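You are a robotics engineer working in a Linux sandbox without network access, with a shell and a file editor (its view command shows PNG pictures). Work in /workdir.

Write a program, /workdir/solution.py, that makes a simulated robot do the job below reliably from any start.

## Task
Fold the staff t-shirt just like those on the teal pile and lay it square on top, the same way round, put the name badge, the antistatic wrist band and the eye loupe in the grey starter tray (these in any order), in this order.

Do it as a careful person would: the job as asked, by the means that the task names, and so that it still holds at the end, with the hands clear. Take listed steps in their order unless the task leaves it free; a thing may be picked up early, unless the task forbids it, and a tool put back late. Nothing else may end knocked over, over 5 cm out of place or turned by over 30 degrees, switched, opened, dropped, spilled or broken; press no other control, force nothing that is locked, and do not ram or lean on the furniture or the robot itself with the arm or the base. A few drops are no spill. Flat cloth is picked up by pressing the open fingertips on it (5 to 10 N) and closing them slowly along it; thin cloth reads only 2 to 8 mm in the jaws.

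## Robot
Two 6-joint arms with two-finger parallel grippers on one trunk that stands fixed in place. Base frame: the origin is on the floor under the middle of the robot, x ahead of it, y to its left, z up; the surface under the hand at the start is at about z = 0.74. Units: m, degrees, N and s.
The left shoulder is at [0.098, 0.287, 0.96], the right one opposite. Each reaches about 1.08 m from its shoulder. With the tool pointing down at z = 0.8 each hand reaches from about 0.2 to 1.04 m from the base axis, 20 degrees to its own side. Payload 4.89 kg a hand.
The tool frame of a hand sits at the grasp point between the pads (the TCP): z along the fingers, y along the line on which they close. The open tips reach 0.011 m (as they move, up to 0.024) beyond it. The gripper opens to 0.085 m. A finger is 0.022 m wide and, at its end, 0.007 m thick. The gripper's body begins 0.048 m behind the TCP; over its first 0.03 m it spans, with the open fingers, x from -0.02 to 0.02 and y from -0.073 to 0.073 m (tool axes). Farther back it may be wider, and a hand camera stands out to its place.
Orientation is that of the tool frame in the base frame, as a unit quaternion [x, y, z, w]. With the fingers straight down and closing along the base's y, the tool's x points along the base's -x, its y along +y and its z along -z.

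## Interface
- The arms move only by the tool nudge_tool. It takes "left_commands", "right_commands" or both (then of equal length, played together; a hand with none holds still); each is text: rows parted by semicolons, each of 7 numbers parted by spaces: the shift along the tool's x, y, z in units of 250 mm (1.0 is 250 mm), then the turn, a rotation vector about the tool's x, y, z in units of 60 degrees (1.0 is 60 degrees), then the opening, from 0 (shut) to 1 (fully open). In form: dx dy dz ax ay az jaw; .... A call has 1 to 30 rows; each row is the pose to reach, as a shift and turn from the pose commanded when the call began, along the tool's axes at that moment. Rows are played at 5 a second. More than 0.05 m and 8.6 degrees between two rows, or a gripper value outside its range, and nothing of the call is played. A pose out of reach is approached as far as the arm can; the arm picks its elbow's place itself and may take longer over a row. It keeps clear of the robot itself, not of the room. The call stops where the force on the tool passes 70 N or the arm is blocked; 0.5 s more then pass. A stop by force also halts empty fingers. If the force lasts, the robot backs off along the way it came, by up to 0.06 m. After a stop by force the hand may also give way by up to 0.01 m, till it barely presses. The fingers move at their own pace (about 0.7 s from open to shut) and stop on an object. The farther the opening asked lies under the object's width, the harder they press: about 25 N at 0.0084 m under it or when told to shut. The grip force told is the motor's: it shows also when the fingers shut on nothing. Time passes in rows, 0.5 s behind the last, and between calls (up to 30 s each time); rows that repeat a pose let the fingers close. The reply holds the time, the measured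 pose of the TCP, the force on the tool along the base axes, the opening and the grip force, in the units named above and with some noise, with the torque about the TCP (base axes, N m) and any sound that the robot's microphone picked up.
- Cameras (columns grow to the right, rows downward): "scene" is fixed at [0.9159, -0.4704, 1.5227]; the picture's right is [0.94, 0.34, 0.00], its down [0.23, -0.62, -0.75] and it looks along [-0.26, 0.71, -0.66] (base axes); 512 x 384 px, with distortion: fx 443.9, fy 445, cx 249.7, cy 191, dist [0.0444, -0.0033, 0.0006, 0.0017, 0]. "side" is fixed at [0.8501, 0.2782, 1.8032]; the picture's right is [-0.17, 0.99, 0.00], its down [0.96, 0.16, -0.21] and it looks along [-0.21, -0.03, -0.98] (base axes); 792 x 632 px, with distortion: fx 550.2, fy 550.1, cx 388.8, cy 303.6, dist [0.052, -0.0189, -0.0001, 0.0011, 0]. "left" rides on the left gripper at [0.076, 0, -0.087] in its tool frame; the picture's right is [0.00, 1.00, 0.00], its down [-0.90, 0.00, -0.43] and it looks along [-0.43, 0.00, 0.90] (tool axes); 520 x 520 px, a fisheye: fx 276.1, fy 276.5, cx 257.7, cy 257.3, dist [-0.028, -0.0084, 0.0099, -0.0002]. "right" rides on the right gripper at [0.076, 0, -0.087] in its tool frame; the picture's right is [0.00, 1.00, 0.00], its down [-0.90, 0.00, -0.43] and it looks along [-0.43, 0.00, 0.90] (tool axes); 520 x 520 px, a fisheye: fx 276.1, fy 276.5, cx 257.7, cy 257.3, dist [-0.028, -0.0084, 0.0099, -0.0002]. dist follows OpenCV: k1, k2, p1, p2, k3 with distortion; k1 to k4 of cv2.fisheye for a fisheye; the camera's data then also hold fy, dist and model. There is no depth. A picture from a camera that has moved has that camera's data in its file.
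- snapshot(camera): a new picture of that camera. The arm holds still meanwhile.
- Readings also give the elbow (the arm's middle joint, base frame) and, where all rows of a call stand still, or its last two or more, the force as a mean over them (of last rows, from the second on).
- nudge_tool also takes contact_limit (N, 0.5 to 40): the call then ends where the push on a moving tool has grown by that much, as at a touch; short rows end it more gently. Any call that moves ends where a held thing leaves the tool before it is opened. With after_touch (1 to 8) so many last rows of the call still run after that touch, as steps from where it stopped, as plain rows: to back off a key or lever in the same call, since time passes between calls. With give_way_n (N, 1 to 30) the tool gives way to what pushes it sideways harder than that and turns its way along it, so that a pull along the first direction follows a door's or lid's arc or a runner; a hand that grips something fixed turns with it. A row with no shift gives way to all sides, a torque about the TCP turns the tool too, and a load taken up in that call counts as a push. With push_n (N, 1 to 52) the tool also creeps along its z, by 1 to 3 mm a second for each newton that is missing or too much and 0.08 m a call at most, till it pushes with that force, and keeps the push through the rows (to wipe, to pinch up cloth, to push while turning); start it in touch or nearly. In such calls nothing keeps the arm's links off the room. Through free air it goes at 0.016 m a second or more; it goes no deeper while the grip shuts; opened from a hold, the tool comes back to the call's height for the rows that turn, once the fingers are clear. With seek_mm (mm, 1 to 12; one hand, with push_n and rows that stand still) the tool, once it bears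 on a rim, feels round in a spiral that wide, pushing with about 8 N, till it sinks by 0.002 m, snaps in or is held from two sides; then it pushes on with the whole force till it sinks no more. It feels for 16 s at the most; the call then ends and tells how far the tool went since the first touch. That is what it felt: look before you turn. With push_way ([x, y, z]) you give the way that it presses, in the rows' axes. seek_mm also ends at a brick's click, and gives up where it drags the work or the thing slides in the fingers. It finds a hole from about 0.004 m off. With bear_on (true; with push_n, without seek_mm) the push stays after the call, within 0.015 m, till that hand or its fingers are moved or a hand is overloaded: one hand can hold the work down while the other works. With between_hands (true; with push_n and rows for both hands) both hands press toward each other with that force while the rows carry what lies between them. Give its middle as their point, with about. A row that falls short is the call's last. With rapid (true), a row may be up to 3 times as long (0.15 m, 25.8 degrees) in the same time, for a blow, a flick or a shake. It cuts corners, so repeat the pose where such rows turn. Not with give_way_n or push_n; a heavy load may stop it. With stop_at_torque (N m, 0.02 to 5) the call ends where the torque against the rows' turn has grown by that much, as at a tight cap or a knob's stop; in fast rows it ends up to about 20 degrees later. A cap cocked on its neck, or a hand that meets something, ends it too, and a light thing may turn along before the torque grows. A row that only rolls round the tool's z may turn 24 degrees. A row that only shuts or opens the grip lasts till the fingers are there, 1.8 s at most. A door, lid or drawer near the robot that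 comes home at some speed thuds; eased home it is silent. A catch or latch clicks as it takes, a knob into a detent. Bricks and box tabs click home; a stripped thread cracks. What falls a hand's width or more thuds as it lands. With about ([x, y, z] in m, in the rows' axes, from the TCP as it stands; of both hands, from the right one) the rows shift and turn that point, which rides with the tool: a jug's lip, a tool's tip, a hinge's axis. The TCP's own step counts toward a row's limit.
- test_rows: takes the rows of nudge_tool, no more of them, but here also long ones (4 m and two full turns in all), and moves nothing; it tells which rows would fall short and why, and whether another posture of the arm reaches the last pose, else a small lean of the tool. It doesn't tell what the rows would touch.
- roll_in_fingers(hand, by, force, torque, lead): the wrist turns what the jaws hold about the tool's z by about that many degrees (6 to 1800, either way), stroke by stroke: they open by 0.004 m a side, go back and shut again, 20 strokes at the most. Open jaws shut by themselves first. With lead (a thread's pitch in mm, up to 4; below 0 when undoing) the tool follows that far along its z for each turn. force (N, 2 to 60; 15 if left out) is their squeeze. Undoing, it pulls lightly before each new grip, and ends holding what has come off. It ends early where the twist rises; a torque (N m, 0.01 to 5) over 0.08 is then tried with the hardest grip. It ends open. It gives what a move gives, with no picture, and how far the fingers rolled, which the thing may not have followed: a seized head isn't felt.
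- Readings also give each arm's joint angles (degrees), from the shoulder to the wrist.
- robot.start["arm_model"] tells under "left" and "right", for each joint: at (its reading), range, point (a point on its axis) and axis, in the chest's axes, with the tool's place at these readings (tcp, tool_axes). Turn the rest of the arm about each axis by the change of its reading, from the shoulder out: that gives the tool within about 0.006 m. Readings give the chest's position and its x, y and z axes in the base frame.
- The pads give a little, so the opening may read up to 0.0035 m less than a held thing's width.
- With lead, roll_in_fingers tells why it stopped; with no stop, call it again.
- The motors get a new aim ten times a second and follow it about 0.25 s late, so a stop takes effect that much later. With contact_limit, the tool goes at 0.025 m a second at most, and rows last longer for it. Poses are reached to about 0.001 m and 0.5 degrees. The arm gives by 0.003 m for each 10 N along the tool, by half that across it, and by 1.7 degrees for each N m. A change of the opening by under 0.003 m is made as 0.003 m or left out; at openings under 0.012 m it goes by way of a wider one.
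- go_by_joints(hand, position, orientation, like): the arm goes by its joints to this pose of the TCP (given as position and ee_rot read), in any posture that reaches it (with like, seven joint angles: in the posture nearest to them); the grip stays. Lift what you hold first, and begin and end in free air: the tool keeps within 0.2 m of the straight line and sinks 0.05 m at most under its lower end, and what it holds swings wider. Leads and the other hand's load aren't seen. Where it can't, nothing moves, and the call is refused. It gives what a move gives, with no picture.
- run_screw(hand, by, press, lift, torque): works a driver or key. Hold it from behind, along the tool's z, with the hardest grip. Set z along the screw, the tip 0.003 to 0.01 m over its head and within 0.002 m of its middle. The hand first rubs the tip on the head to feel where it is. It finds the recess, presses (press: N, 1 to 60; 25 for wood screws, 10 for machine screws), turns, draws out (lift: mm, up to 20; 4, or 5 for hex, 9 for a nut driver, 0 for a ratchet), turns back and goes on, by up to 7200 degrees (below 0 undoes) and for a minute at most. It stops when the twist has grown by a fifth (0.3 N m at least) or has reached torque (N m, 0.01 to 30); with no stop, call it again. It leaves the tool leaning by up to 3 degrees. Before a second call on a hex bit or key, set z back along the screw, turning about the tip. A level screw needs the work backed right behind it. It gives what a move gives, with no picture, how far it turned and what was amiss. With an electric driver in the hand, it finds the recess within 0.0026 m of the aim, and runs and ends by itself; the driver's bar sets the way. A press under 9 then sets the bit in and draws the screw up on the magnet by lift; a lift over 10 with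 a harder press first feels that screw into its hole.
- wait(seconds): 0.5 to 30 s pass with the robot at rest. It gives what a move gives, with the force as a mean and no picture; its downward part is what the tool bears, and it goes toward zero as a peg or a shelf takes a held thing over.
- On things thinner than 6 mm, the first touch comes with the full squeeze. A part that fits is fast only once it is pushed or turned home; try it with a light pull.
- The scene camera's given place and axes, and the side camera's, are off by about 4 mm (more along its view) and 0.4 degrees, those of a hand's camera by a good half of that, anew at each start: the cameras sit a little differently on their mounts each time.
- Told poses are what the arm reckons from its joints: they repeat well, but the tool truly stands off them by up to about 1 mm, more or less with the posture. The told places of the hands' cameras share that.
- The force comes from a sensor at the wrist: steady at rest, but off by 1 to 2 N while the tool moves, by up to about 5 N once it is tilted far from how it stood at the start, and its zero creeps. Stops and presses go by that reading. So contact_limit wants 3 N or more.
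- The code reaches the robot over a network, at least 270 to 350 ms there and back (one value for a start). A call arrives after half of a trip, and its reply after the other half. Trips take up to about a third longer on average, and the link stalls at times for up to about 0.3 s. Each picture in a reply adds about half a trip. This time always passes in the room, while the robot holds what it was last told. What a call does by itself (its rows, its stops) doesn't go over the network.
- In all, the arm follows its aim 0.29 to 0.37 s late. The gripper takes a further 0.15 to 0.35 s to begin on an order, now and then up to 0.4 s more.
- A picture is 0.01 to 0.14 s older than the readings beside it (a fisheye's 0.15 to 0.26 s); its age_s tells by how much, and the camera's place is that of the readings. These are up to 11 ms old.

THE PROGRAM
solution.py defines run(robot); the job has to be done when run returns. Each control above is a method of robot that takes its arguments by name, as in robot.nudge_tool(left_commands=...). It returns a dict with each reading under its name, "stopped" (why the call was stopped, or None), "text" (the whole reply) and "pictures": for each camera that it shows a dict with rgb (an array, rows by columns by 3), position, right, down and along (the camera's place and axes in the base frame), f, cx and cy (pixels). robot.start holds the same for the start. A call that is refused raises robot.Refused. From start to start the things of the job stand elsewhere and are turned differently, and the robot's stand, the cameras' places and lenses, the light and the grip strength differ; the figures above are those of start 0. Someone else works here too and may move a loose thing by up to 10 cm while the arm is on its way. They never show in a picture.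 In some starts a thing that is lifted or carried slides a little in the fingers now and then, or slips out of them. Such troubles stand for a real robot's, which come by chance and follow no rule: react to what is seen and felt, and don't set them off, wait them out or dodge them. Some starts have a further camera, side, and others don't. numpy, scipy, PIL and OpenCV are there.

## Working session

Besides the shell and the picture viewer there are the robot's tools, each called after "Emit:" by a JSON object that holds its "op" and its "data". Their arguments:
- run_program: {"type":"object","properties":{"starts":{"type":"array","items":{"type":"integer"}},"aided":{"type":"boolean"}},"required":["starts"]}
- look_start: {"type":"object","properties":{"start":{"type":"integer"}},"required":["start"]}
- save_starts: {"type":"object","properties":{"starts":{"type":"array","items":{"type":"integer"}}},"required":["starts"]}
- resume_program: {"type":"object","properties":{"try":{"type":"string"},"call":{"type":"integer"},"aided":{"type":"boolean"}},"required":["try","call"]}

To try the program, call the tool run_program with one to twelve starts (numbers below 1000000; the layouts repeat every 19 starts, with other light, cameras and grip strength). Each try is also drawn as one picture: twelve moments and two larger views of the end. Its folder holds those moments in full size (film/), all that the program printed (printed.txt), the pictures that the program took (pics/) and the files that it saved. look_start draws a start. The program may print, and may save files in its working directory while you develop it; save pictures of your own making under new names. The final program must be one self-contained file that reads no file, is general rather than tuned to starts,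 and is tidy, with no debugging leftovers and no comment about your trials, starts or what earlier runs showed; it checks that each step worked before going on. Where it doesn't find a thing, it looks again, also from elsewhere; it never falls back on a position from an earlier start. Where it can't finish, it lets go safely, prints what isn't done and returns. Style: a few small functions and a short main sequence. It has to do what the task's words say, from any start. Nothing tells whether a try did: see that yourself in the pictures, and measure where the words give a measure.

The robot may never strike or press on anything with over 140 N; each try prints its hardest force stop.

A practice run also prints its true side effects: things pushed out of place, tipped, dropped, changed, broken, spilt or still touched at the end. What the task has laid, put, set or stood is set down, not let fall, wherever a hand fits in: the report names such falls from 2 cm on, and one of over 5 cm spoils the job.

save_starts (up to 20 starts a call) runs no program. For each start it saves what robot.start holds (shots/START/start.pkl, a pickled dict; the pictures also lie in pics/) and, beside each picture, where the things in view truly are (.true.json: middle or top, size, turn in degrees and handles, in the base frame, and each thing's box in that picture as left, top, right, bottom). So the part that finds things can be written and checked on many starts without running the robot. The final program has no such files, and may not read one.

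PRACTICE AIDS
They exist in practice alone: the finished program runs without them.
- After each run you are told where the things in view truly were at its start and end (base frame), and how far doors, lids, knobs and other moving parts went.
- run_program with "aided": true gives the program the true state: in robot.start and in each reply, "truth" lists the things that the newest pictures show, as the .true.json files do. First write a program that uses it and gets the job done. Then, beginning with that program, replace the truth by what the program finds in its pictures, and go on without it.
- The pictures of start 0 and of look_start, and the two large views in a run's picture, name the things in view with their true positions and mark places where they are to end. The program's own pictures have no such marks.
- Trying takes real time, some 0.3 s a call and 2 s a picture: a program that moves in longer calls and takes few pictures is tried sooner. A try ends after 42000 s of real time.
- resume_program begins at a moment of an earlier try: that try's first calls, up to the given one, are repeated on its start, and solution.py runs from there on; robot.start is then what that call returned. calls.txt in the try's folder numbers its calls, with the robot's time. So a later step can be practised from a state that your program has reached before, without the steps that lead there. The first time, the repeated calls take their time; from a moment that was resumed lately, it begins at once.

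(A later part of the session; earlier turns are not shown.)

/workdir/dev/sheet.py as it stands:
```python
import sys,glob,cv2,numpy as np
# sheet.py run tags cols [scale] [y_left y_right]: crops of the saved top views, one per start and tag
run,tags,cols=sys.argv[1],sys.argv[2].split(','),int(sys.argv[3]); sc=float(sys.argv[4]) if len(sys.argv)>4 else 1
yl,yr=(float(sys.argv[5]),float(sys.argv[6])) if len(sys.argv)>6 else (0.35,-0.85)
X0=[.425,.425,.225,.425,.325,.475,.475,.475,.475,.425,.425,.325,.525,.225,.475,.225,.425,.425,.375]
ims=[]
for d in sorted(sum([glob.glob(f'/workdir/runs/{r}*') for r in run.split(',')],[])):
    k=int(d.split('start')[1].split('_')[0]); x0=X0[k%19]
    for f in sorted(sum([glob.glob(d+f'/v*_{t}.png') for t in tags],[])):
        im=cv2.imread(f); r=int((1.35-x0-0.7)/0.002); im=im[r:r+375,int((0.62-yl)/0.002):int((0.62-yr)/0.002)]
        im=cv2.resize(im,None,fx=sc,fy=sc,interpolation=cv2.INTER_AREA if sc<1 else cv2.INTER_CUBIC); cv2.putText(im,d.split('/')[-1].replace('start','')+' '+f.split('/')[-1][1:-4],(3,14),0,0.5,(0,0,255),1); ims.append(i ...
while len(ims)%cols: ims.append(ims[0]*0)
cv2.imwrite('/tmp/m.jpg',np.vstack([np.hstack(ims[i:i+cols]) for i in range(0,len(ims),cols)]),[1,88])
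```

View /tmp/m1.jpg

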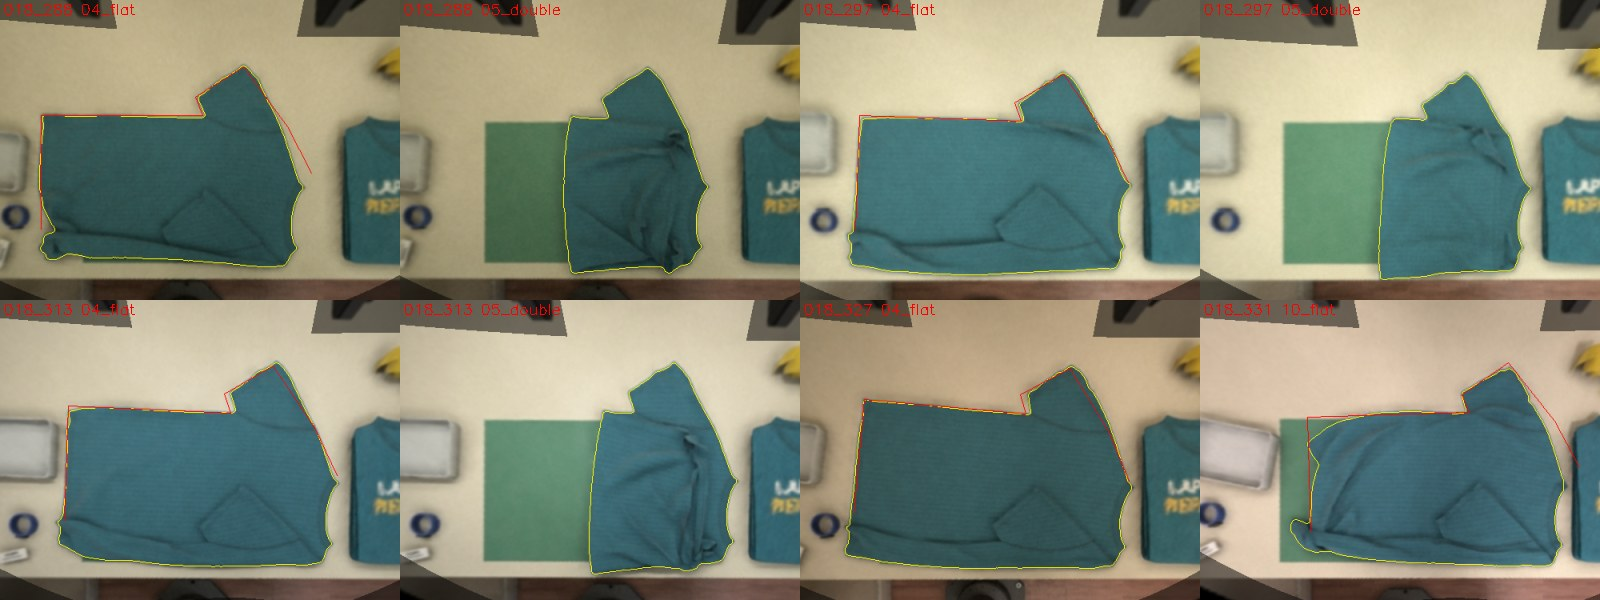

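View /tmp/m2.jpg

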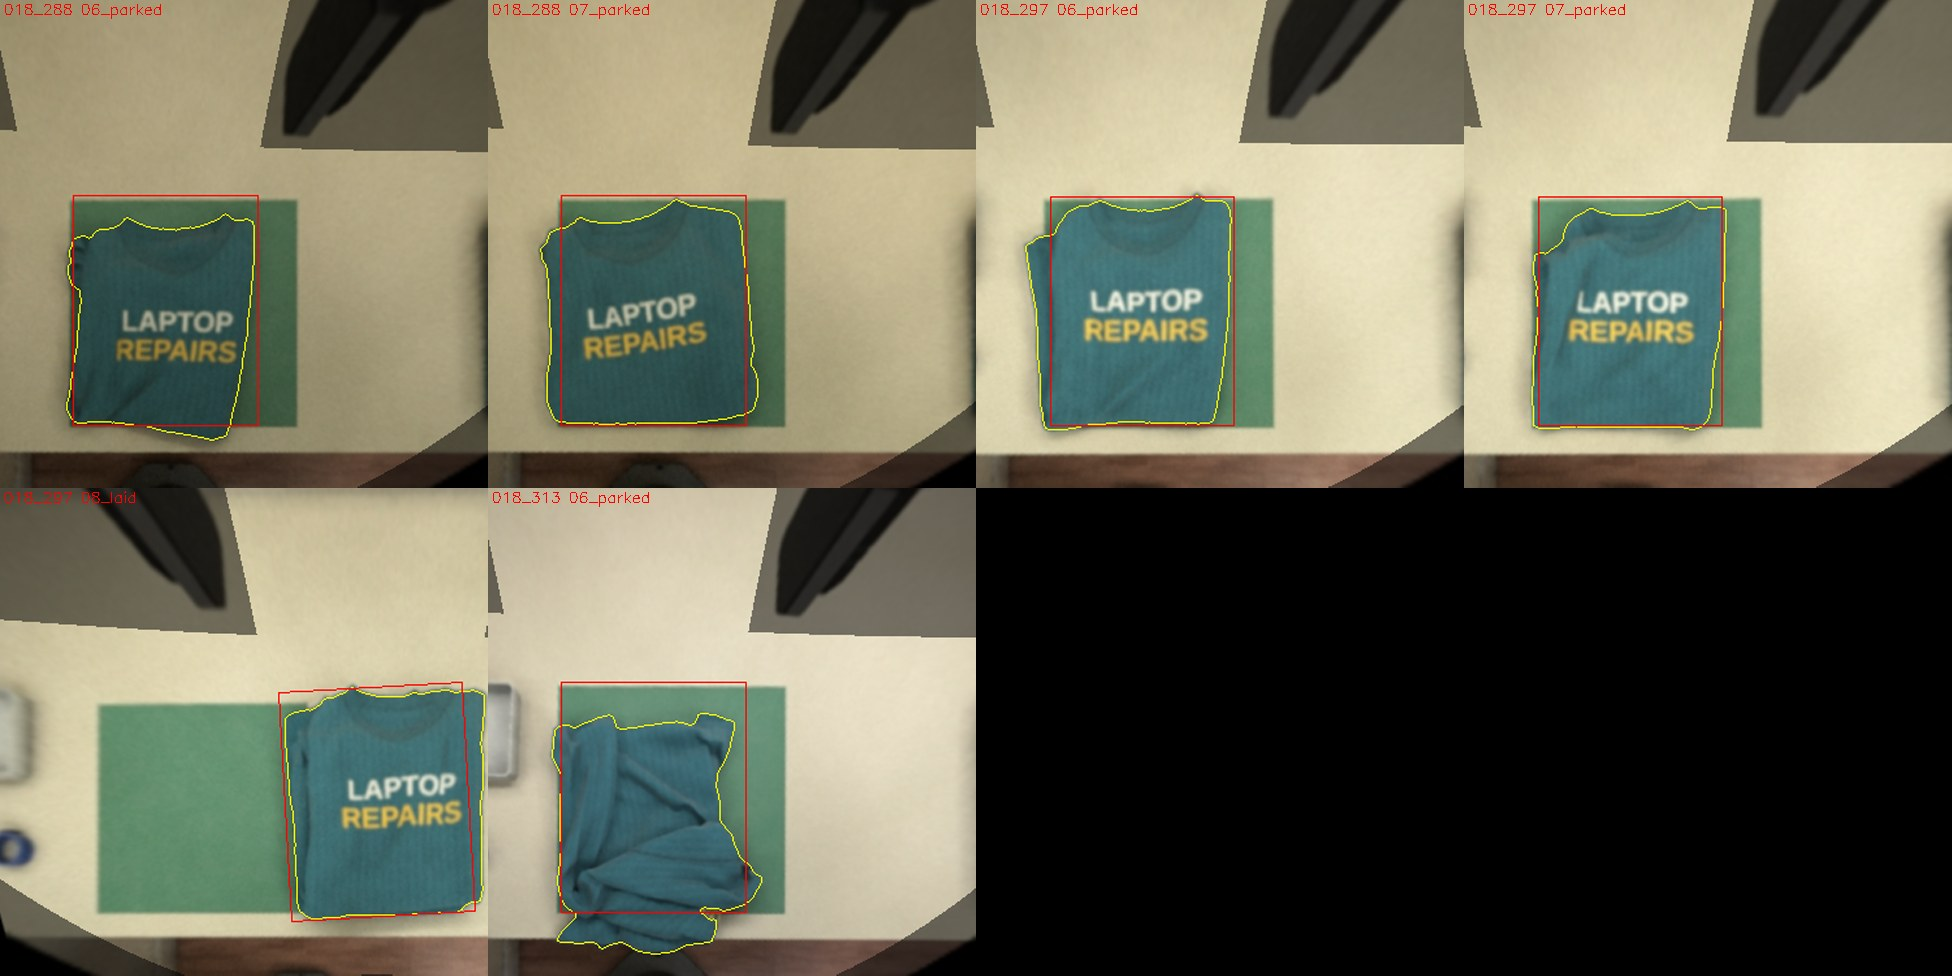

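```bash
cd /workdir; for d in runs/018*; do echo $d $(grep '^   t=' $d/trace.txt | tail -1 | cut -c1-22); done; grep -v '^#' runs/018_start297/trace.txt | cut -c1-175 | grep '^   t' | sed -n 1,80p
```

```text
runs/018_start288 t=234.3/3238 l[0.50
runs/018_start297 t=313.4/3833 l[0.45
runs/018_start313 t=242.6/3152 l[0.49
runs/018_start319 t=273.4/3124 l[0.45
runs/018_start327 t=401.7/5830 l[0.45
runs/018_start331 t=272.3/2975 l[0.45
   t=2.9/2 l[0.395, 0.398, 1.107] f[-0.6, 0.6, -0.1] w85.3 r[0.545, -0.182, 1.264] f[-0.3, 0.4, -0.6] w85.3  
   t=6.9/7 l[0.79, 0.26, 1.063] f[-1.3, 0.1, 0.5] w85.3 r[0.546, -0.182, 1.263] f[-0.6, 0.3, -0.2] w85.3  
   t=12.3/16 l[0.45, 0.3, 1.103] f[0.3, 0.2, -0.1] w85.3 r[0.716, -0.183, 1.283] f[-0.7, 0.1, -0.2] w85.3  
   t=16.7/21 l[0.45, 0.3, 1.103] f[-0.5, 0.5, -0.1] w85.3 r[0.761, -0.658, 1.127] f[-0.1, -0.1, -0.1] w85.3  
   t=21.8/26 l[0.449, 0.3, 1.104] f[-0.3, -0.2, 0.3] w85.3 r[0.718, -0.151, 1.284] f[-0.6, 0.2, -0.2] w85.3  
   t=26.4/56 l[0.45, 0.3, 1.104] f[-0.4, 0.2, 0.6] w85.3 r[0.693, -0.203, 0.774] f[-0.4, 0.0, 0.3] w43.2  
   t=34.6/290 l[0.449, 0.3, 1.104] f[-0.3, 0.2, 0.2] w85.3 r[0.694, -0.204, 0.768] f[-0.2, 0.4, 6.4] w4.8 {'push_n': 7, 'push_way': [0.0009, 0.0056, 1.0]} 
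   t=40.2/416 l[0.451, 0.3, 1.104] f[-1.3, -0.2, -0.3] w85.3 r[0.646, 0.018, 1.534] f[-0.6, 1.6, -1.8] w4.1  
   t=44.2/497 l[0.639, 0.079, 1.044] f[-0.7, 0.3, 0.2] w85.3 r[0.652, -0.42, 1.143] f[-0.9, 0.6, -1.1] w4.1  
   t=48.6/571 l[0.688, 0.035, 0.771] f[-1.0, 0.7, 0.4] w42.5 r[0.652, -0.42, 1.143] f[-0.8, 0.6, -0.7] w4.1  
   t=61.2/784 l[0.688, 0.035, 0.765] f[-1.0, 0.0, 6.8] w4.1 r[0.652, -0.42, 1.143] f[-0.8, 0.5, -1.0] w4.1 {'push_n': 7, 'push_way': [-0.0028, -0.0003, 1.0]} 
   t=66.2/863 l[0.885, 0.204, 1.243] f[-1.0, 0.9, 0.8] w4.1 r[0.884, -0.469, 1.245] f[-1.3, 1.8, -1.5] w4.1  
   t=70.0/923 l[0.885, 0.203, 1.243] f[-0.8, 0.3, 0.7] w4.1 r[0.884, -0.54, 1.246] f[-1.1, 2.4, -1.4] w4.1 {'contact_limit': 3.5} 
   t=74.9/1001 l[0.51, 0.2, 0.815] f[0.3, 0.2, 0.8] w4.1 r[0.51, -0.53, 0.835] f[0.2, 0.2, 0.0] w3.7  
   t=78.0/1053 l[0.51, 0.2, 0.815] f[0.0, 0.5, 0.9] w4.1 r[0.51, -0.53, 0.934] f[-0.3, 0.1, 0.0] w33.7  
   t=81.6/1110 l[0.51, 0.201, 0.815] f[-1.0, 0.3, 0.0] w4.1 r[0.73, -0.251, 1.183] f[-0.7, -0.1, -0.1] w85.3  
   t=87.6/1192 l[0.51, 0.2, 0.815] f[-0.8, 0.3, -0.1] w4.1 r[0.869, -0.29, 0.77] f[-0.1, -0.2, 0.3] w43.2  
   t=96.5/1331 l[0.51, 0.2, 0.815] f[-0.6, 0.6, 0.1] w4.1 r[0.87, -0.29, 0.766] f[0.5, 0.8, 7.0] w4.8 {'push_n': 7, 'push_way': [0.0036, -0.0016, 1.0]} 
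   t=101.1/1398 l[0.91, 0.226, 1.341] f[-0.3, 0.6, 1.0] w4.1 r[0.911, -0.363, 1.268] f[-1.3, 2.2, -1.4] w4.1  
   t=105.0/1440 l[0.91, 0.225, 1.34] f[0.1, -2.3, 1.1] w4.1 r[0.911, -0.434, 1.259] f[-1.2, 5.2, -1.2] w4.1 {'contact_limit': 3.5} 
   t=112.0/1527 l[0.598, 0.22, 0.819] f[-1.2, -0.1, 0.3] w4.1 r[0.564, -0.412, 0.775] f[-0.4, 1.1, -0.3] w4.1  
   t=113.7/1549 l[0.645, 0.215, 0.78] f[-1.2, -0.5, 0.7] w4.1 r[0.563, -0.411, 0.776] f[-0.6, 1.1, -0.8] w4.1  
   t=116.8/1583 l[0.645, 0.215, 0.879] f[-0.7, -0.4, -0.3] w34.0 r[0.532, -0.412, 0.868] f[-1.3, 0.9, -0.8] w34.0  
   t=121.4/1586 l[0.452, 0.3, 1.104] f[-0.9, 0.1, -0.2] w34.0 r[0.762, -0.196, 1.223] f[-0.8, 0.1, -0.2] w85.3  
   t=127.1/1597 l[0.583, 0.21, 0.771] f[-1.4, -0.1, 0.0] w42.8 r[0.873, 0.182, 0.769] f[-0.6, 0.0, 0.4] w42.5  
   t=135.7/1719 l[0.583, 0.209, 0.767] f[-0.7, 0.2, 7.6] w4.1 r[0.872, 0.182, 0.769] f[-0.6, 0.1, 0.5] w42.5 {'push_n': 7, 'push_way': [0.0019, -0.004, 1.0]} 
   t=143.9/1840 l[0.583, 0.209, 0.767] f[-0.6, 0.1, 6.9] w4.1 r[0.873, 0.181, 0.768] f[-0.6, 0.4, 7.1] w4.4 {'push_n': 7, 'push_way': [-0.5027, 0.0062, 0.8644]} 
   t=149.8/1940 l[0.562, -0.361, 0.789] f[0.1, 0.6, 0.5] w3.7 r[0.863, -0.388, 0.777] f[-0.3, 0.4, 0.9] w4.1  
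   t=153.9/1998 l[0.553, -0.385, 0.884] f[-0.4, 0.0, -0.2] w42.5 r[0.863, -0.475, 0.86] f[-0.2, -0.2, 0.6] w43.2  
   t=160.5/2004 l[0.45, 0.3, 1.105] f[-0.7, 0.2, 0.3] w42.5 r[0.728, -0.285, 1.224] f[-0.5, 0.2, -0.4] w84.7  
   t=165.5/2016 l[0.547, -0.122, 0.777] f[-0.5, 0.8, 0.2] w51.7 r[0.57, -0.358, 0.777] f[-0.2, 0.1, -0.1] w50.7  
   t=171.1/2132 l[0.547, -0.122, 0.77] f[0.6, 0.8, 8.0] w5.4 r[0.571, -0.358, 0.773] f[1.1, 1.1, 7.8] w7.5 {'push_n': 7, 'push_way': [-0.001, -0.1425, 0.9898]} 
   t=178.1/2268 l[0.597, 0.015, 1.269] f[-0.1, 0.3, -0.7] w4.1 r[0.814, -0.042, 1.266] f[-1.4, 0.5, -1.2] w7.1  
   t=180.5/2313 l[0.584, 0.027, 1.272] f[0.2, 0.9, -0.7] w4.1 r[0.816, 0.014, 1.271] f[-2.9, 0.7, -1.0] w7.1  
   t=187.5/2448 l[0.584, 0.057, 0.826] f[-0.3, 0.3, -0.1] w4.1 r[0.825, 0.056, 0.827] f[-1.1, -0.5, -0.4] w7.1  
   t=189.2/2485 l[0.583, 0.116, 0.785] f[0.0, -0.4, 2.5] w4.1 r[0.825, 0.109, 0.787] f[-1.8, -0.6, 1.6] w7.1  
   t=193.0/2541 l[0.562, 0.172, 0.879] f[-0.2, 0.9, -0.4] w51.3 r[0.817, 0.149, 0.885] f[-0.9, 0.1, -0.2] w51.3  
   t=196.8/2544 l[0.449, 0.3, 1.105] f[-0.9, 0.3, -1.0] w51.3 r[0.723, -0.011, 1.144] f[-0.7, 0.1, -0.5] w85.3  
   t=201.6/2557 l[0.595, 0.127, 0.777] f[-0.9, 0.2, 0.2] w51.3 r[0.813, 0.138, 0.778] f[-0.1, 0.0, 0.5] w51.3  
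   t=206.6/2662 l[0.595, 0.125, 0.77] f[0.2, -1.1, 7.6] w7.1 r[0.813, 0.139, 0.773] f[0.4, -0.7, 6.4] w2.0 {'push_n': 7, 'push_way': [0.0872, 0.083, 0.9927]} 
   t=208.7/2709 l[0.595, 0.125, 0.77] f[-0.3, -0.9, 7.8] w7.1 r[0.811, 0.13, 0.774] f[-0.1, 0.2, 0.5] w63.9  
   t=217.8/2931 l[0.595, 0.125, 0.77] f[0.2, -1.0, 7.6] w7.1 r[0.811, 0.13, 0.774] f[-1.7, -0.1, 7.3] w8.2 {'push_n': 7, 'push_way': [0.1787, 0.0265, 0.9835]} 
   t=224.5/3064 l[0.593, 0.076, 1.268] f[-0.2, 0.7, 0.0] w6.8 r[0.808, 0.063, 1.265] f[-2.2, 0.5, -0.7] w7.5  
   t=231.7/3192 l[0.594, 0.012, 0.854] f[-0.7, 0.7, 0.4] w6.8 r[0.816, 0.03, 0.855] f[-0.9, 0.0, -0.3] w7.1  
   t=233.7/3230 l[0.592, 0.115, 0.784] f[0.1, 0.5, 0.8] w6.8 r[0.816, 0.109, 0.786] f[-1.1, -0.3, 0.6] w7.1  
   t=237.4/3274 l[0.571, 0.173, 0.879] f[-0.5, 1.0, -0.3] w51.7 r[0.809, 0.149, 0.886] f[-0.6, 0.3, -0.1] w51.3  
   t=241.9/3277 l[0.45, 0.3, 1.104] f[-1.1, 0.2, 0.4] w51.7 r[0.723, -0.01, 1.144] f[-0.8, 0.5, -0.2] w85.3  
   t=249.7/3285 l[0.45, 0.3, 1.104] f[-1.2, -0.1, -0.4] w51.7 r[0.742, -0.762, 0.761] f[-0.4, -1.6, 0.9] w85.3  
   t=254.5/3295 l[0.45, 0.3, 1.104] f[-1.2, 0.2, 0.1] w51.7 r[0.746, -0.488, 0.757] f[-0.3, -1.1, 0.0] w85.3  
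   t=256.6/3298 l[0.45, 0.3, 1.104] f[-0.2, 0.6, 0.2] w51.7 r[0.746, -0.512, 0.903] f[-0.1, 0.1, -0.2] w85.3  
   t=260.3/3301 l[0.45, 0.3, 1.104] f[-1.6, 0.8, 0.1] w51.7 r[0.768, -0.329, 1.124] f[0.0, -0.2, -0.4] w85.3  
   t=265.2/3311 l[0.59, -0.111, 0.777] f[-0.7, 0.7, 0.8] w51.7 r[0.806, -0.137, 0.778] f[-0.4, 0.0, 0.4] w51.3  
   t=271.1/3413 l[0.59, -0.111, 0.77] f[-0.8, 2.2, 6.8] w8.2 r[0.806, -0.136, 0.77] f[-1.7, -0.2, 6.4] w3.7 {'push_n': 7, 'push_way': [-0.0025, -0.1397, 0.9902]} 
   t=273.1/3450 l[0.59, -0.111, 0.77] f[-1.2, 2.1, 6.8] w8.2 r[0.806, -0.13, 0.775] f[-0.2, -0.3, 0.4] w64.3  
   t=278.4/3537 l[0.59, -0.111, 0.77] f[-1.0, 2.1, 6.8] w8.2 r[0.807, -0.129, 0.773] f[-1.2, 2.7, 8.9] w8.5 {'push_n': 7, 'push_way': [0.0007, -0.1437, 0.9896]} 
   t=284.0/3639 l[0.601, -0.438, 0.824] f[-0.1, 1.6, -0.1] w7.1 r[0.822, -0.454, 0.827] f[-0.7, 1.4, 0.2] w8.2  
   t=287.6/3693 l[0.59, -0.445, 0.915] f[-0.3, 0.7, 0.2] w51.3 r[0.824, -0.489, 0.926] f[-0.4, 0.6, -0.1] w51.3  
   t=293.0/3696 l[0.451, 0.3, 1.105] f[-0.9, 0.7, -0.1] w51.3 r[0.718, -0.33, 1.144] f[-0.6, 0.5, -0.2] w85.3  
   t=300.6/3733 l[0.452, 0.299, 1.106] f[-1.0, 1.1, -0.2] w51.3 r[0.734, -0.331, 0.757] f[0.1, 2.0, -0.8] w85.3  
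   t=303.7/3816 l[0.452, 0.299, 1.105] f[-1.2, 1.1, -0.2] w51.3 r[0.737, -0.48, 0.756] f[0.0, 2.2, -0.6] w85.3  
   t=305.7/3824 l[0.452, 0.299, 1.105] f[-1.0, 0.9, 0.2] w51.3 r[0.735, -0.456, 0.904] f[-0.1, 0.3, -0.4] w85.3  
   t=309.5/3828 l[0.452, 0.299, 1.106] f[-0.8, 1.0, 0.4] w51.3 r[0.766, -0.637, 1.124] f[-0.3, 0.6, -0.3] w85.3  
   t=313.4/3833 l[0.452, 0.3, 1.105] f[-0.5, 1.1, 0.1] w51.3 r[0.798, -0.336, 0.914] f[-0.1, -0.2, -0.1] w85.3  
```

View /workdir/runs/018_start297/film.png

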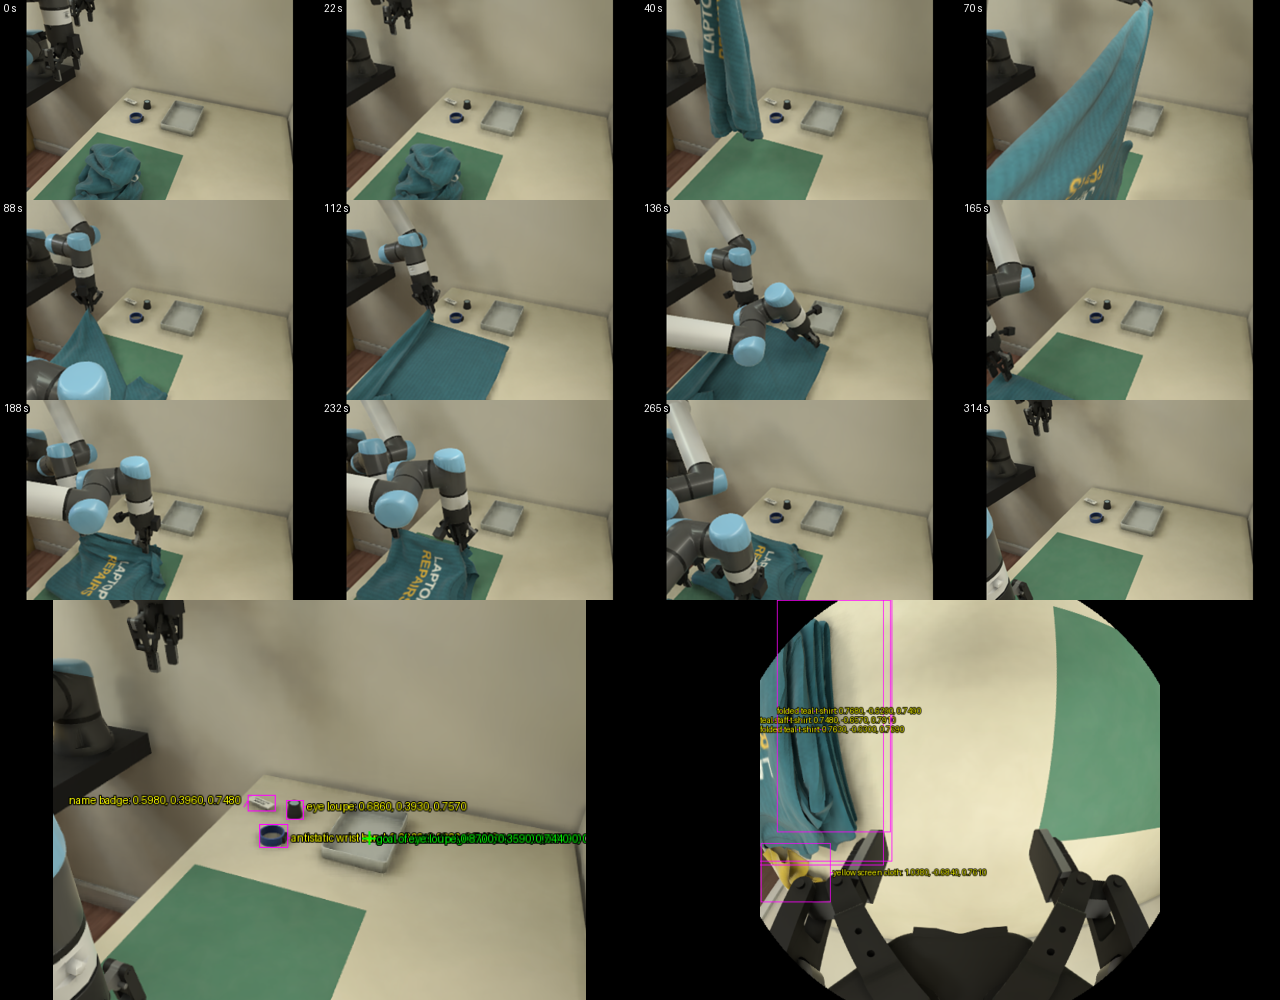

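```bash
cd /workdir; for d in runs/00[5-9]* runs/01[0-4]*; do echo $d $(ls $d | grep '^v' | sed 's/v[0-9]*_//; s/.png//' | tr '\n' ' ' | cut -c1-110); done | grep -v '[0-9] *$' | head -50; stat -c '%y %n' runs/018*/trace.txt | cut -c12-19,36-
```

```text
runs/006_start0 heap
runs/006_start12 heap
runs/006_start15 heap
runs/006_start18 heap
runs/006_start2 heap
runs/006_start3 heap
runs/006_start5 heap
runs/006_start8 heap
runs/007_start0 heap trail diagonal flat
runs/007_start12 heap trail diagonal flat
runs/007_start15 heap trail diagonal
runs/007_start18 heap trail diagonal
runs/007_start2 heap trail diagonal flat
runs/007_start5 heap trail diagonal flat
runs/008_start0 trail diagonal flat strip packet done
runs/008_start11 trail diagonal flat strip packet done
runs/008_start22 trail diagonal flat strip packet done
runs/008_start31 trail diagonal flat strip packet done
runs/008_start47 trail diagonal flat strip
runs/008_start5 trail diagonal flat strip packet done
runs/008_start50 trail diagonal flat strip packet done
runs/008_start56 trail diagonal flat strip packet done
runs/008_start57 trail diagonal flat strip packet done
runs/008_start72 trail diagonal flat strip packet
runs/009_start12 trail diagonal flat double
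runs/009_start21 trail diagonal flat
runs/009_start22 trail diagonal flat double parked
runs/009_start24 trail diagonal flat double parked pushed laid done
runs/009_start4 trail diagonal flat double
runs/014_start230 heap trail diagonal flat double parked parked
runs/014_start240 heap trail diagonal flat double parked parked
runs/014_start252 heap trail diagonal flat double parked parked
runs/014_start262 heap trail diagonal flat double
runs/014_start266 heap trail diagonal flat double parked parked
runs/014_start269 heap trail diagonal flat double parked
17:22:56 runs/018_start288/trace.txt
17:32:53 runs/018_start297/trace.txt
17:21:27 runs/018_start313/trace.txt
17:21:02 runs/018_start319/trace.txt
18:06:09 runs/018_start327/trace.txt
17:18:35 runs/018_start331/trace.txt
```

```bash
cd /workdir; python3 dev/sheet.py 008 strip,packet,done 6 0.55 0.3 -0.85; cp /tmp/m.jpg /tmp/m1.jpg; python3 dev/sheet.py 009,014 parked,laid 6 0.85 0.25 -0.5; cp /tmp/m.jpg /tmp/m2.jpg; for d in runs/008*; do echo $d $(grep '^   t=' $d/trace.txt | tail -1 | cut -c1-18) $(stat -c '%y' $d/trace.txt | cut -c12-19); done; sed -n '/^def lay_flat/,$p' src/x2.py | head -120
```

```text
runs/008_start0 t=209.8/3060 l[ 10:34:57
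runs/008_start11 t=215.0/3159 l[ 10:36:51
runs/008_start21 t=3.8/3 l[0.324 09:44:03
runs/008_start22 t=208.3/2961 l[ 10:33:22
runs/008_start31 t=183.2/2500 l[ 10:25:56
runs/008_start47 t=128.8/1787 l[ 10:14:02
runs/008_start5 t=212.9/3054 l[ 10:34:51
runs/008_start50 t=204.8/2847 l[ 10:31:27
runs/008_start56 t=215.5/3193 l[ 10:37:11
runs/008_start57 t=199.1/2832 l[ 10:31:22
runs/008_start62 t=23.8/307 l[0. 09:49:20
runs/008_start72 t=170.4/2586 l[ 10:27:17
```

View /tmp/m1.jpg

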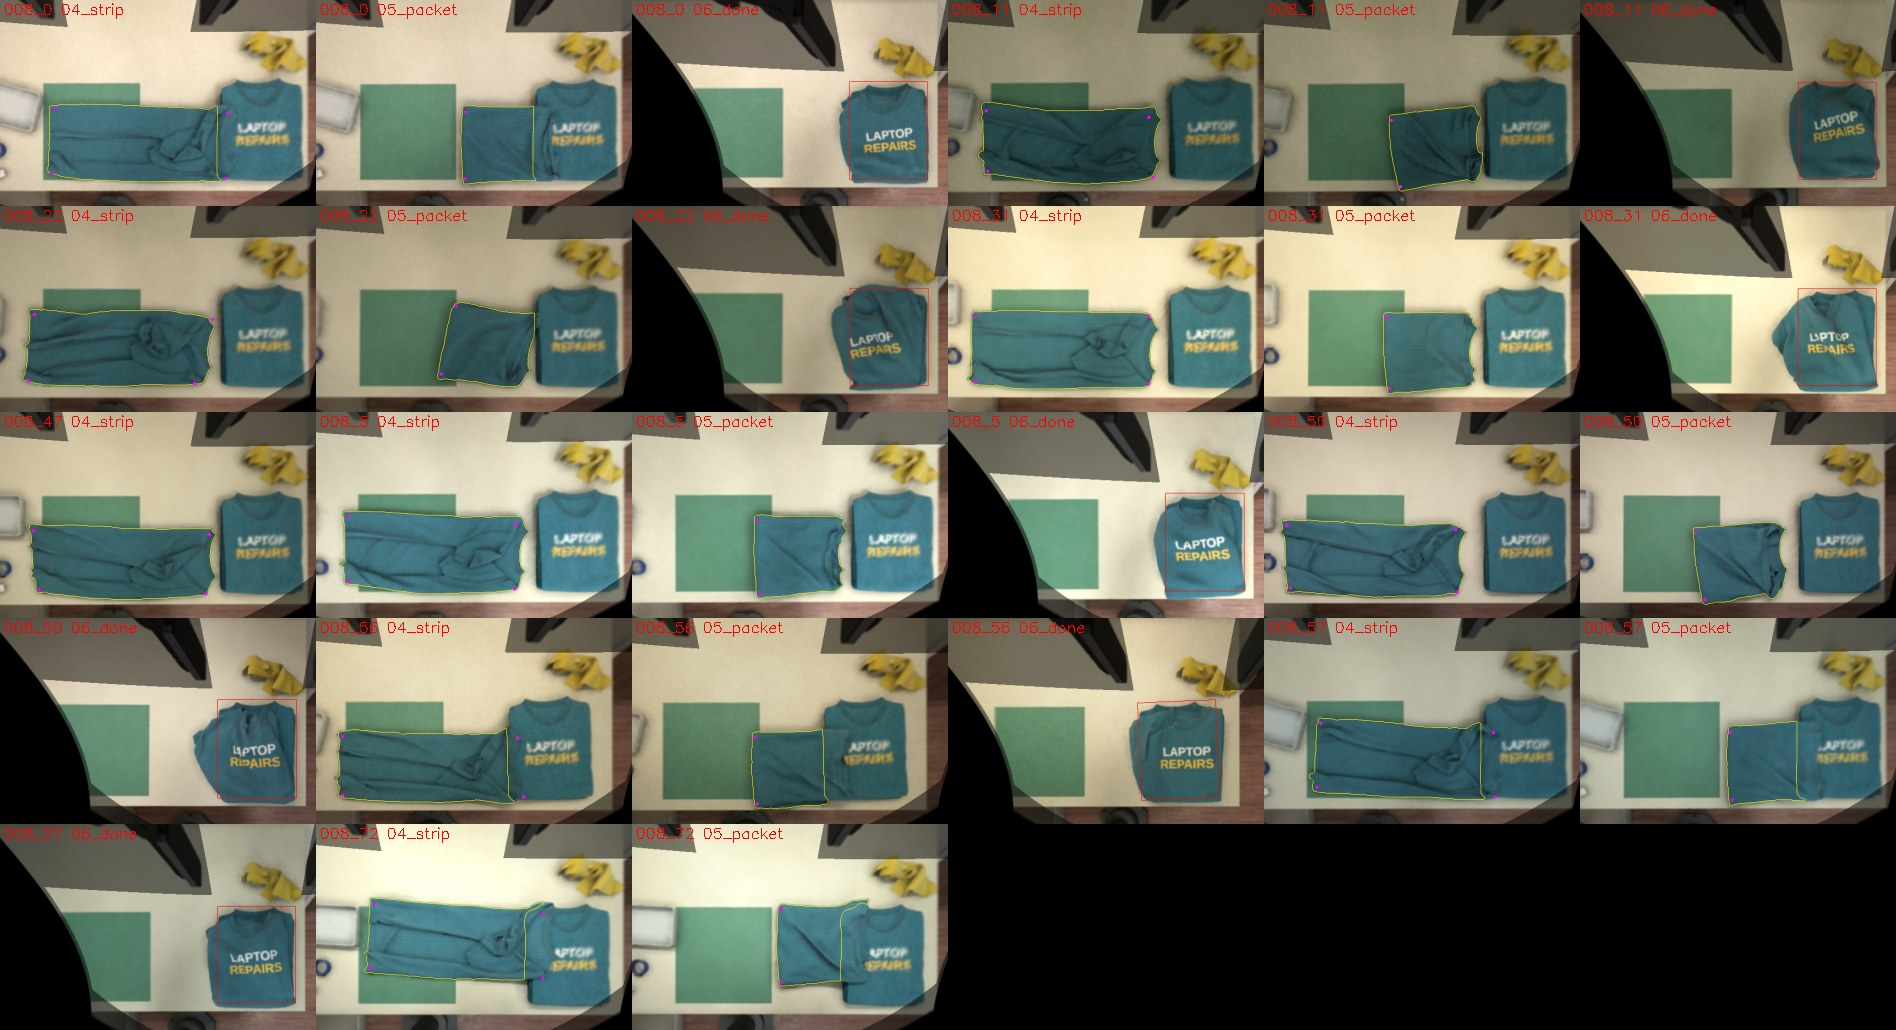

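View /tmp/m2.jpg

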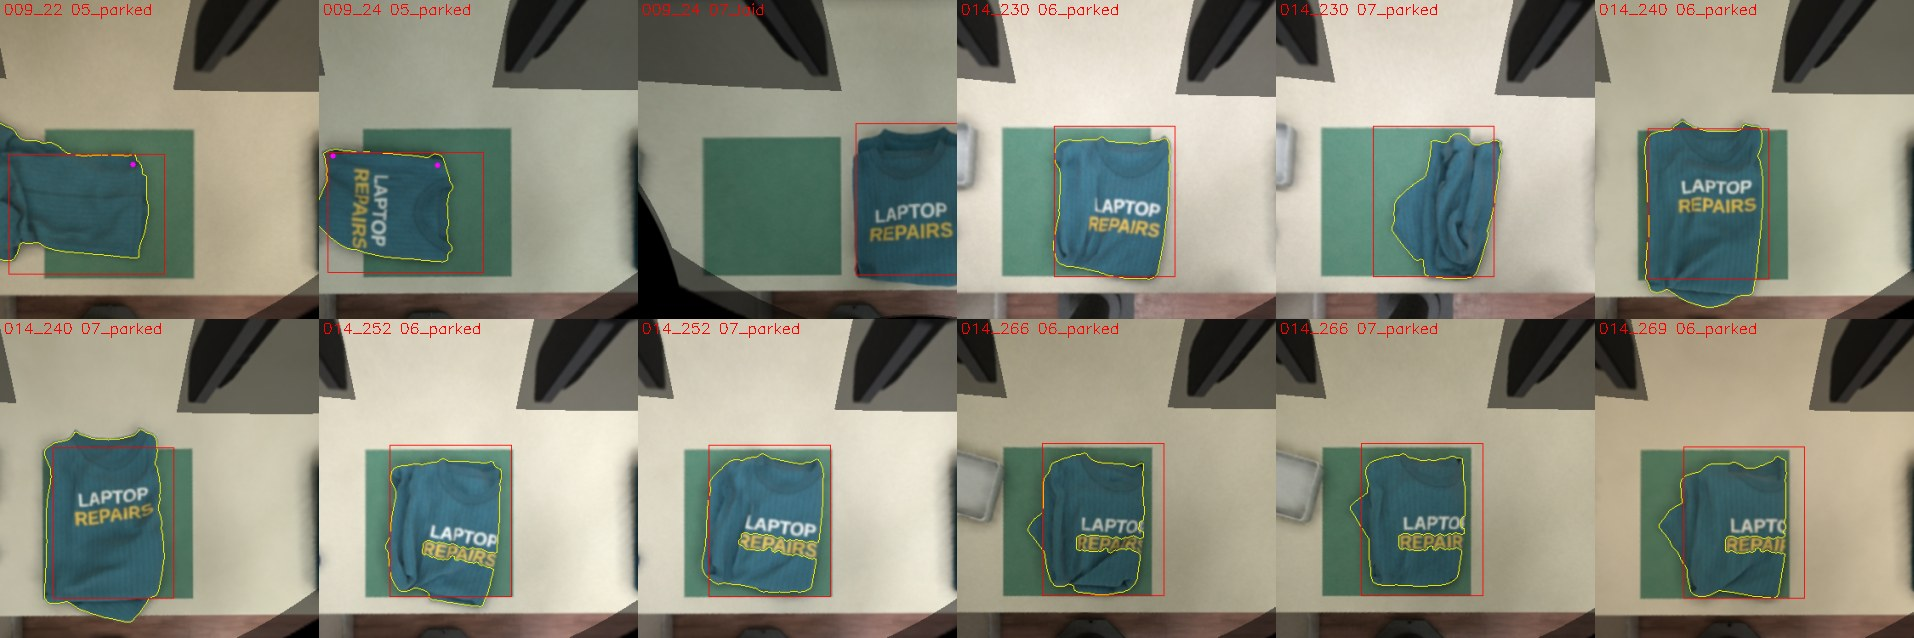

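```bash
cd /workdir; sed -n '/^def fold_far\|^def fold_side\|^def lay_flat/,$p' runs/008_start0/solution.py | sed -n 14,125p; ls runs | head -12 | tr '\n' ' '
```

```text
002_start1 003_start0 004_start0 005_start0 005_start2 005_start4 006_start0 006_start12 006_start15 006_start18 006_start2 006_start3 
```

```bash
cd /workdir; grep -n '^def ' runs/008_start0/solution.py | tail -12; sed -n '/^def fold_sides\|^def side\|^def make_strip\|^def fold_in/,$p' runs/008_start0/solution.py | head -5; tail -105 runs/008_start0/solution.py
```

```text
347:def front_edge(view):
355:def lobe(view, cloth):
362:def tip_of(view, cloth, end):
369:def rough_pile(view):
376:def edge(frame, points, axis, sign, span):
417:def truth(arms, name='staff'):
421:def stretch(arms, most):
429:def survey(arms, x0):
434:def fold_over(arms, pile, goals, height):
446:def lay_on_pile(arms, pile, size, inset):
479:def main(robot):
578:def run(robot):
def main(robot):
    arms = Arms(robot)
    x0 = front_edge(View(robot.start['pictures']['right'], 0))
    first = arms.look('right', (x0 + 0.2, -0.18), 0.52, 12)
    view = View(first, 0.01)
    x0 = front_edge(View(first, 0))
    hidden = morph(rough_pile(view), cv2.MORPH_DILATE, 5)
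    cloth = view.cloth(hidden)
    spot, across = lobe(view, cloth)
    pile = Pile(first, arms.look('right', view.xy[hidden].mean(0) + [0.02, 0], 0.36, 0))
    pickle.dump((x0, pile.__dict__ | {'frame': (pile.frame.origin, pile.frame.down)}, hidden), open('bench.pkl', 'wb'))
    log('V', V)
    hem = min(0.225, truth(arms, 'tray')['top'][1] - 0.12, pile.frame.origin[1] + 0.14 + 0.72)
    arms.pinch(right=(above(spot, 0.008), across))
    x = min(x0 + 0.25, 0.66)
    arms.go({'right': dict(at=[x - 0.05, -0.15, 1.1], yaw=30), 'left': dict(at=[0.45, 0.3, 1.08])}, {'right': dict(at=[x, 0.03, 1.53], tilt=72)}, {'rows': 3})
    arms.check('right')
    arms.go({'right': dict(at=[x, -0.42, 1.12], yaw=10, tilt=21), 'left': dict(at=[x - 0.02, 0.08, 1.02], yaw=0, jaw=1)})
    view = View(arms.picture('left'))
    cloth = view.cloth()
    points = view.xy[cloth]
    spot, across = tip_of(view, cloth, points[points[:, 1].argmax()])
    show('trail', view, cloth, points=[spot])
    arms.yaw['left'] = -60
    arms.pinch(OPEN, left=(above(spot, 0.004), across))
    x = np.clip(x0 + 0.47, 0.77, 0.9)
    arms.go({'left': dict(at=arms.place('left') + [0, 0, 0.25])},
            {'left': dict(at=[x, 0.2, 1.23], yaw=-70, tilt=45), 'right': dict(at=[x, -0.54, 1.23], yaw=40, tilt=45)}, {'rows': 3})
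    arms.check('left', 'right')
    arms.go({'left': dict(at=[x, 0.2, 1.14], tilt=45), 'right': dict(at=[x, -0.54, 1.14], tilt=45)},
            {'left': dict(at=[x - 0.39, 0.2, 0.79]), 'right': dict(at=[x - 0.39, -0.53, 0.81])})
    arms.let_go('right')
    view = View(arms.look('right', (x - 0.17, -0.25), 0.42, 6))
    cloth = view.cloth(hidden)
    part = [mirrored(SHOULDER), mirrored(COLLAR), mirrored(NECK), (0, 0.02), NECK, COLLAR, SHOULDER, CUFF_TOP, CUFF_LOW, ARMPIT, (0.235, 0.35)]
    shirt, miss = match_outline(view, cloth, hidden | ~view.seen, part, Frame((x - 0.09, -0.41), 136), 0.12, 24)
    spot = shirt.world((0.15, 0.062))
    show('diagonal', view, cloth, [shirt.world(part)], [spot])
    arms.yaw['right'] = 90
    arms.pinch(OPEN, right=(above(spot, 0.004), shirt.down + 90))
    near = max(x0 + 0.055, 0.38)
    x = min(near + 0.5, 1.03)
    arms.go({'left': dict(at=[x - 0.3, hem, 1.1], yaw=-90), 'right': dict(at=[x - 0.15, hem - 0.55, 1.05], yaw=90)},
            {'left': dict(at=[x - 0.1, hem - 0.01, 1.33], tilt=60), 'right': dict(at=[x - 0.1, hem - 0.59, 1.26], tilt=60)})
    span = stretch(arms, 0.66)
    arms.check('left', 'right')
    y = hem - 0.005 - np.sqrt((span - 0.025) ** 2 - 0.07 ** 2)

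    def both(x, z, tilt):
        return {'left': dict(at=[x, hem - 0.005, z + 0.07], tilt=tilt), 'right': dict(at=[x, y, max(z, TABLE + 0.012 + pile.ground((x, y)))], tilt=tilt)}
    arms.go(both(x, 1.25, 75), {'rows': 3}, both(x - 0.02, 1.2, 75), {**both(near + 0.22, 0.98, 45), 'step': 0.035}, {**both(near, 0.755, 30), 'step': 0.03},
            {'left': dict(at=[near + 0.07, hem - 0.01, 0.755], tilt=0), 'step': 0.02})
    arms.let_go('left', 'right')

    view = View(survey(arms, x0))
    cloth = view.cloth(hidden)
    part = [COLLAR, SHOULDER, CUFF_TOP, CUFF_LOW, ARMPIT, HEM, (-0.05, HEM[1])]
    shirt, miss = match_outline(view, cloth, hidden | ~view.seen, part, Frame((near + 0.14, hem - 0.69), 90), 0.07, 12)
    crease = edge(shirt, view.xy[cloth], 0, -1, (0.14, 0.66))
    width = pile.size[0] + 0.004
    spots = {'right': np.array([0.318, 0.208]), 'left': np.array([0.221, 0.679])}
    goals = {hand: shirt.world((2 * (np.interp(v, (0.14, 0.66), crease) + width) - u, v)) for hand, (u, v) in spots.items()}
    show('flat', view, cloth, [shirt.world(part)], [*shirt.world(list(spots.values())), *goals.values()])
    log('span', span, 'flat', shirt.down, miss, 'crease', crease)
    arms.yaw.update(left=-45, right=45)
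    arms.pinch(OPEN, **{hand: (above(shirt.world(uv), 0.004), shirt.down + (0 if ALONG else 90)) for hand, uv in spots.items()})
    fold_over(arms, pile, goals, 0.02)

    view = View(survey(arms, x0), 0.008)
    cloth = view.cloth(hidden)
    low, high = (edge(shirt, view.xy[cloth], 0, sign, (0.12, 0.67)) for sign in (-1, 1))
    end = edge(shirt, view.xy[cloth], 1, 1, (low[1] + 0.02, high[1] - 0.02))
    length = pile.size[1] + 0.012
    spots = {'right': np.array([high[1] - 0.02, end[1] - 0.014]), 'left': np.array([low[1] + 0.02, end[0] - 0.014])}
    shift = (low[0] + high[0] - low[1] - high[1]) / 2
    goals = {hand: shirt.world((u + shift, 2 * length - v)) for hand, (u, v) in spots.items()}
    show('strip', view, cloth, [], [*shirt.world(list(spots.values())), *goals.values()])
    log('strip', low, high, end)
    arms.yaw.update(left=0, right=0)
    arms.pinch(OPEN, **{hand: (above(shirt.world(uv), 0.008), shirt.down) for hand, uv in spots.items()})
    fold_over(arms, pile, goals, 0.028)

    view = View(survey(arms, x0), 0.014)
    cloth = view.cloth(hidden)
    low, high = (edge(shirt, view.xy[cloth], 0, sign, (0.1, length - 0.02)) for sign in (-1, 1))
    end = edge(shirt, view.xy[cloth], 1, 1, (low[1] + 0.02, high[1] - 0.02))
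    spots = {'left': np.array([low[1] + 0.018, end[0] - 0.014]), 'right': np.array([high[1] - 0.018, end[1] - 0.014])}
    show('packet', view, cloth, [], shirt.world(list(spots.values())))
    log('packet', low, high, end)
    arms.yaw.update(left=0, right=0)
    arms.pinch(OPEN, **{hand: (above(shirt.world(uv), 0.018), shirt.down) for hand, uv in spots.items()})
    lay_on_pile(arms, pile, (high[1] - low[1], end.mean()), 0.008)
    arms.go({'left': dict(at=[0.45, 0.1, 1.05], yaw=0), 'right': dict(at=arms.place('right') + [0.05, 0, 0.1], yaw=0)})
    view = View(arms.look('right', pile.frame.origin + [0.02, 0], 0.38), pile.height + 0.01)
    box = np.array([[1, 1], [1, -1], [-1, -1], [-1, 1], [1, 1]]) * pile.size / 2
    show('done', view, None, [pile.frame.world(box)])
    arms.look('right', pile.frame.origin + [0.05, 0.3], 0.15)


def run(robot):
    try:
        main(robot)
    except Exception as e:
        import traceback
        print('FAILED', repr(e)[:200], [f.lineno for f in traceback.extract_tb(e.__traceback__)])
```

```bash
cd /workdir; ls runs; for d in runs/003* runs/004* runs/005*; do echo $d $(ls $d | tr '\n' ' ' | cut -c1-200); done; sed -n '/^def lay_on_pile/,/^def main/p' runs/008_start0/solution.py; grep -n "^V\b\|^V =\|^OPEN\|^ALONG" runs/008_start0/solution.py
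```

```text
002_start1
003_start0
004_start0
005_start0
005_start2
005_start4
006_start0
006_start12
006_start15
006_start18
006_start2
006_start3
006_start5
006_start8
007_start0
007_start12
007_start15
007_start18
007_start2
007_start5
008_start0
008_start11
008_start21
008_start22
008_start31
008_start47
008_start5
008_start50
008_start56
008_start57
008_start62
008_start72
009_start0
009_start12
009_start21
009_start22
009_start24
009_start4
010_start22
011_start22
012_start190
012_start192
012_start195
012_start199
012_start203
012_start208
013_start0
013_start191
013_start193
013_start196
013_start197
013_start198
013_start200
013_start201
013_start205
013_start206
013_start207
013_start62
014_start230
014_start240
014_start252
014_start262
014_start266
014_start269
015_start12
015_start2
016_start0
016_start1
016_start2
016_start3
016_start4
016_start5
017_start0
018_start288
018_start297
018_start313
018_start319
018_start327
018_start331
runs/003_start0 calls.txt film film.png pics printed.txt snap_01_right_.pkl snap_02_right_.pkl snap_03_right_.pkl snap_04_right_.pkl snap_05_right_.pkl snap_06_right_.pkl solution.py
runs/004_start0 calls.txt film film.png pics printed.txt snap_01_left_.pkl snap_02_left_.pkl snap_03_left_.pkl snap_04_right_.pkl snap_05_right_.pkl snap_06_left_.pkl snap_07_right_.pkl snap_08_left_.pkl snap_09_left
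runs/005_start0 calls.txt film film.png pics printed.txt solution.py
runs/005_start2 calls.txt film film.png pics printed.txt solution.py
runs/005_start4 calls.txt film film.png pics printed.txt solution.py
def lay_on_pile(arms, pile, size, inset):
    left, right = arms.place('left'), arms.place('right')
    span = np.linalg.norm(left - right)
    ends = {hand: pile.frame.world((SIDE[hand] * span / 2, pile.size[1] / 2 + 0.003 - inset)) for hand in SIDE}
    length = size[1] - inset

    def pose(slant, rest, lift=0):
        rests = {'left': max(0, rest - span * np.sin(np.radians(slant))), 'right': rest}
        return {hand: dict(at=above(ends[hand] - ray(pile.frame.down + slant) * r, pile.height + 0.014 + r + lift)) for hand, r in rests.items()}

    for slant in range(0, 46, 2):
        rest = length * np.cos(np.radians(slant)) + (span + size[0]) / 2 * np.sin(np.radians(slant))
        if reaching('left', pose(slant, rest, 0.02)['left']['at'], -80):
            break
    log('slant', slant, 'span', span)
    top = pose(slant, rest, 0.02)
    legs = [{hand: dict(at=arms.place(hand) + [0, -0.2 * t, 0.4 * t]) for hand in SIDE} for t in (0.5, 1)]
    a, b = legs[-1], top
    way_a, way_b = (leg['right']['at'] - leg['left']['at'] for leg in (a, b))
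    yaws = dict(arms.yaw)
    for t in (0.33, 0.67, 1):
        at = a['left']['at'] * (1 - t) + b['left']['at'] * t
        way = unit(way_a * (1 - t) + way_b * t)
        turn = heading(way) - heading(way_a)
        legs.append({'left': dict(at=at, yaw=yaws['left'] + turn), 'right': dict(at=at + way * span, yaw=yaws['right'] + turn)})
    arms.go(*[{**leg, 'step': 0.03} for leg in legs], {'rows': 5})
    arms.check('left', 'right')
    arms.picture('scene')
    knee = span * np.sin(np.radians(slant))
    arms.go({**pose(slant, rest), 'step': 0.02}, {**pose(slant, knee), 'step': 0.025}, {**pose(slant, 0), 'step': 0.02})
    arms.let_go('left', 'right')


def main(robot):
412:V = START // 19
413:OPEN = 0.35 if V in (1, 3) else 0.5
414:ALONG = V in (2, 3)
```

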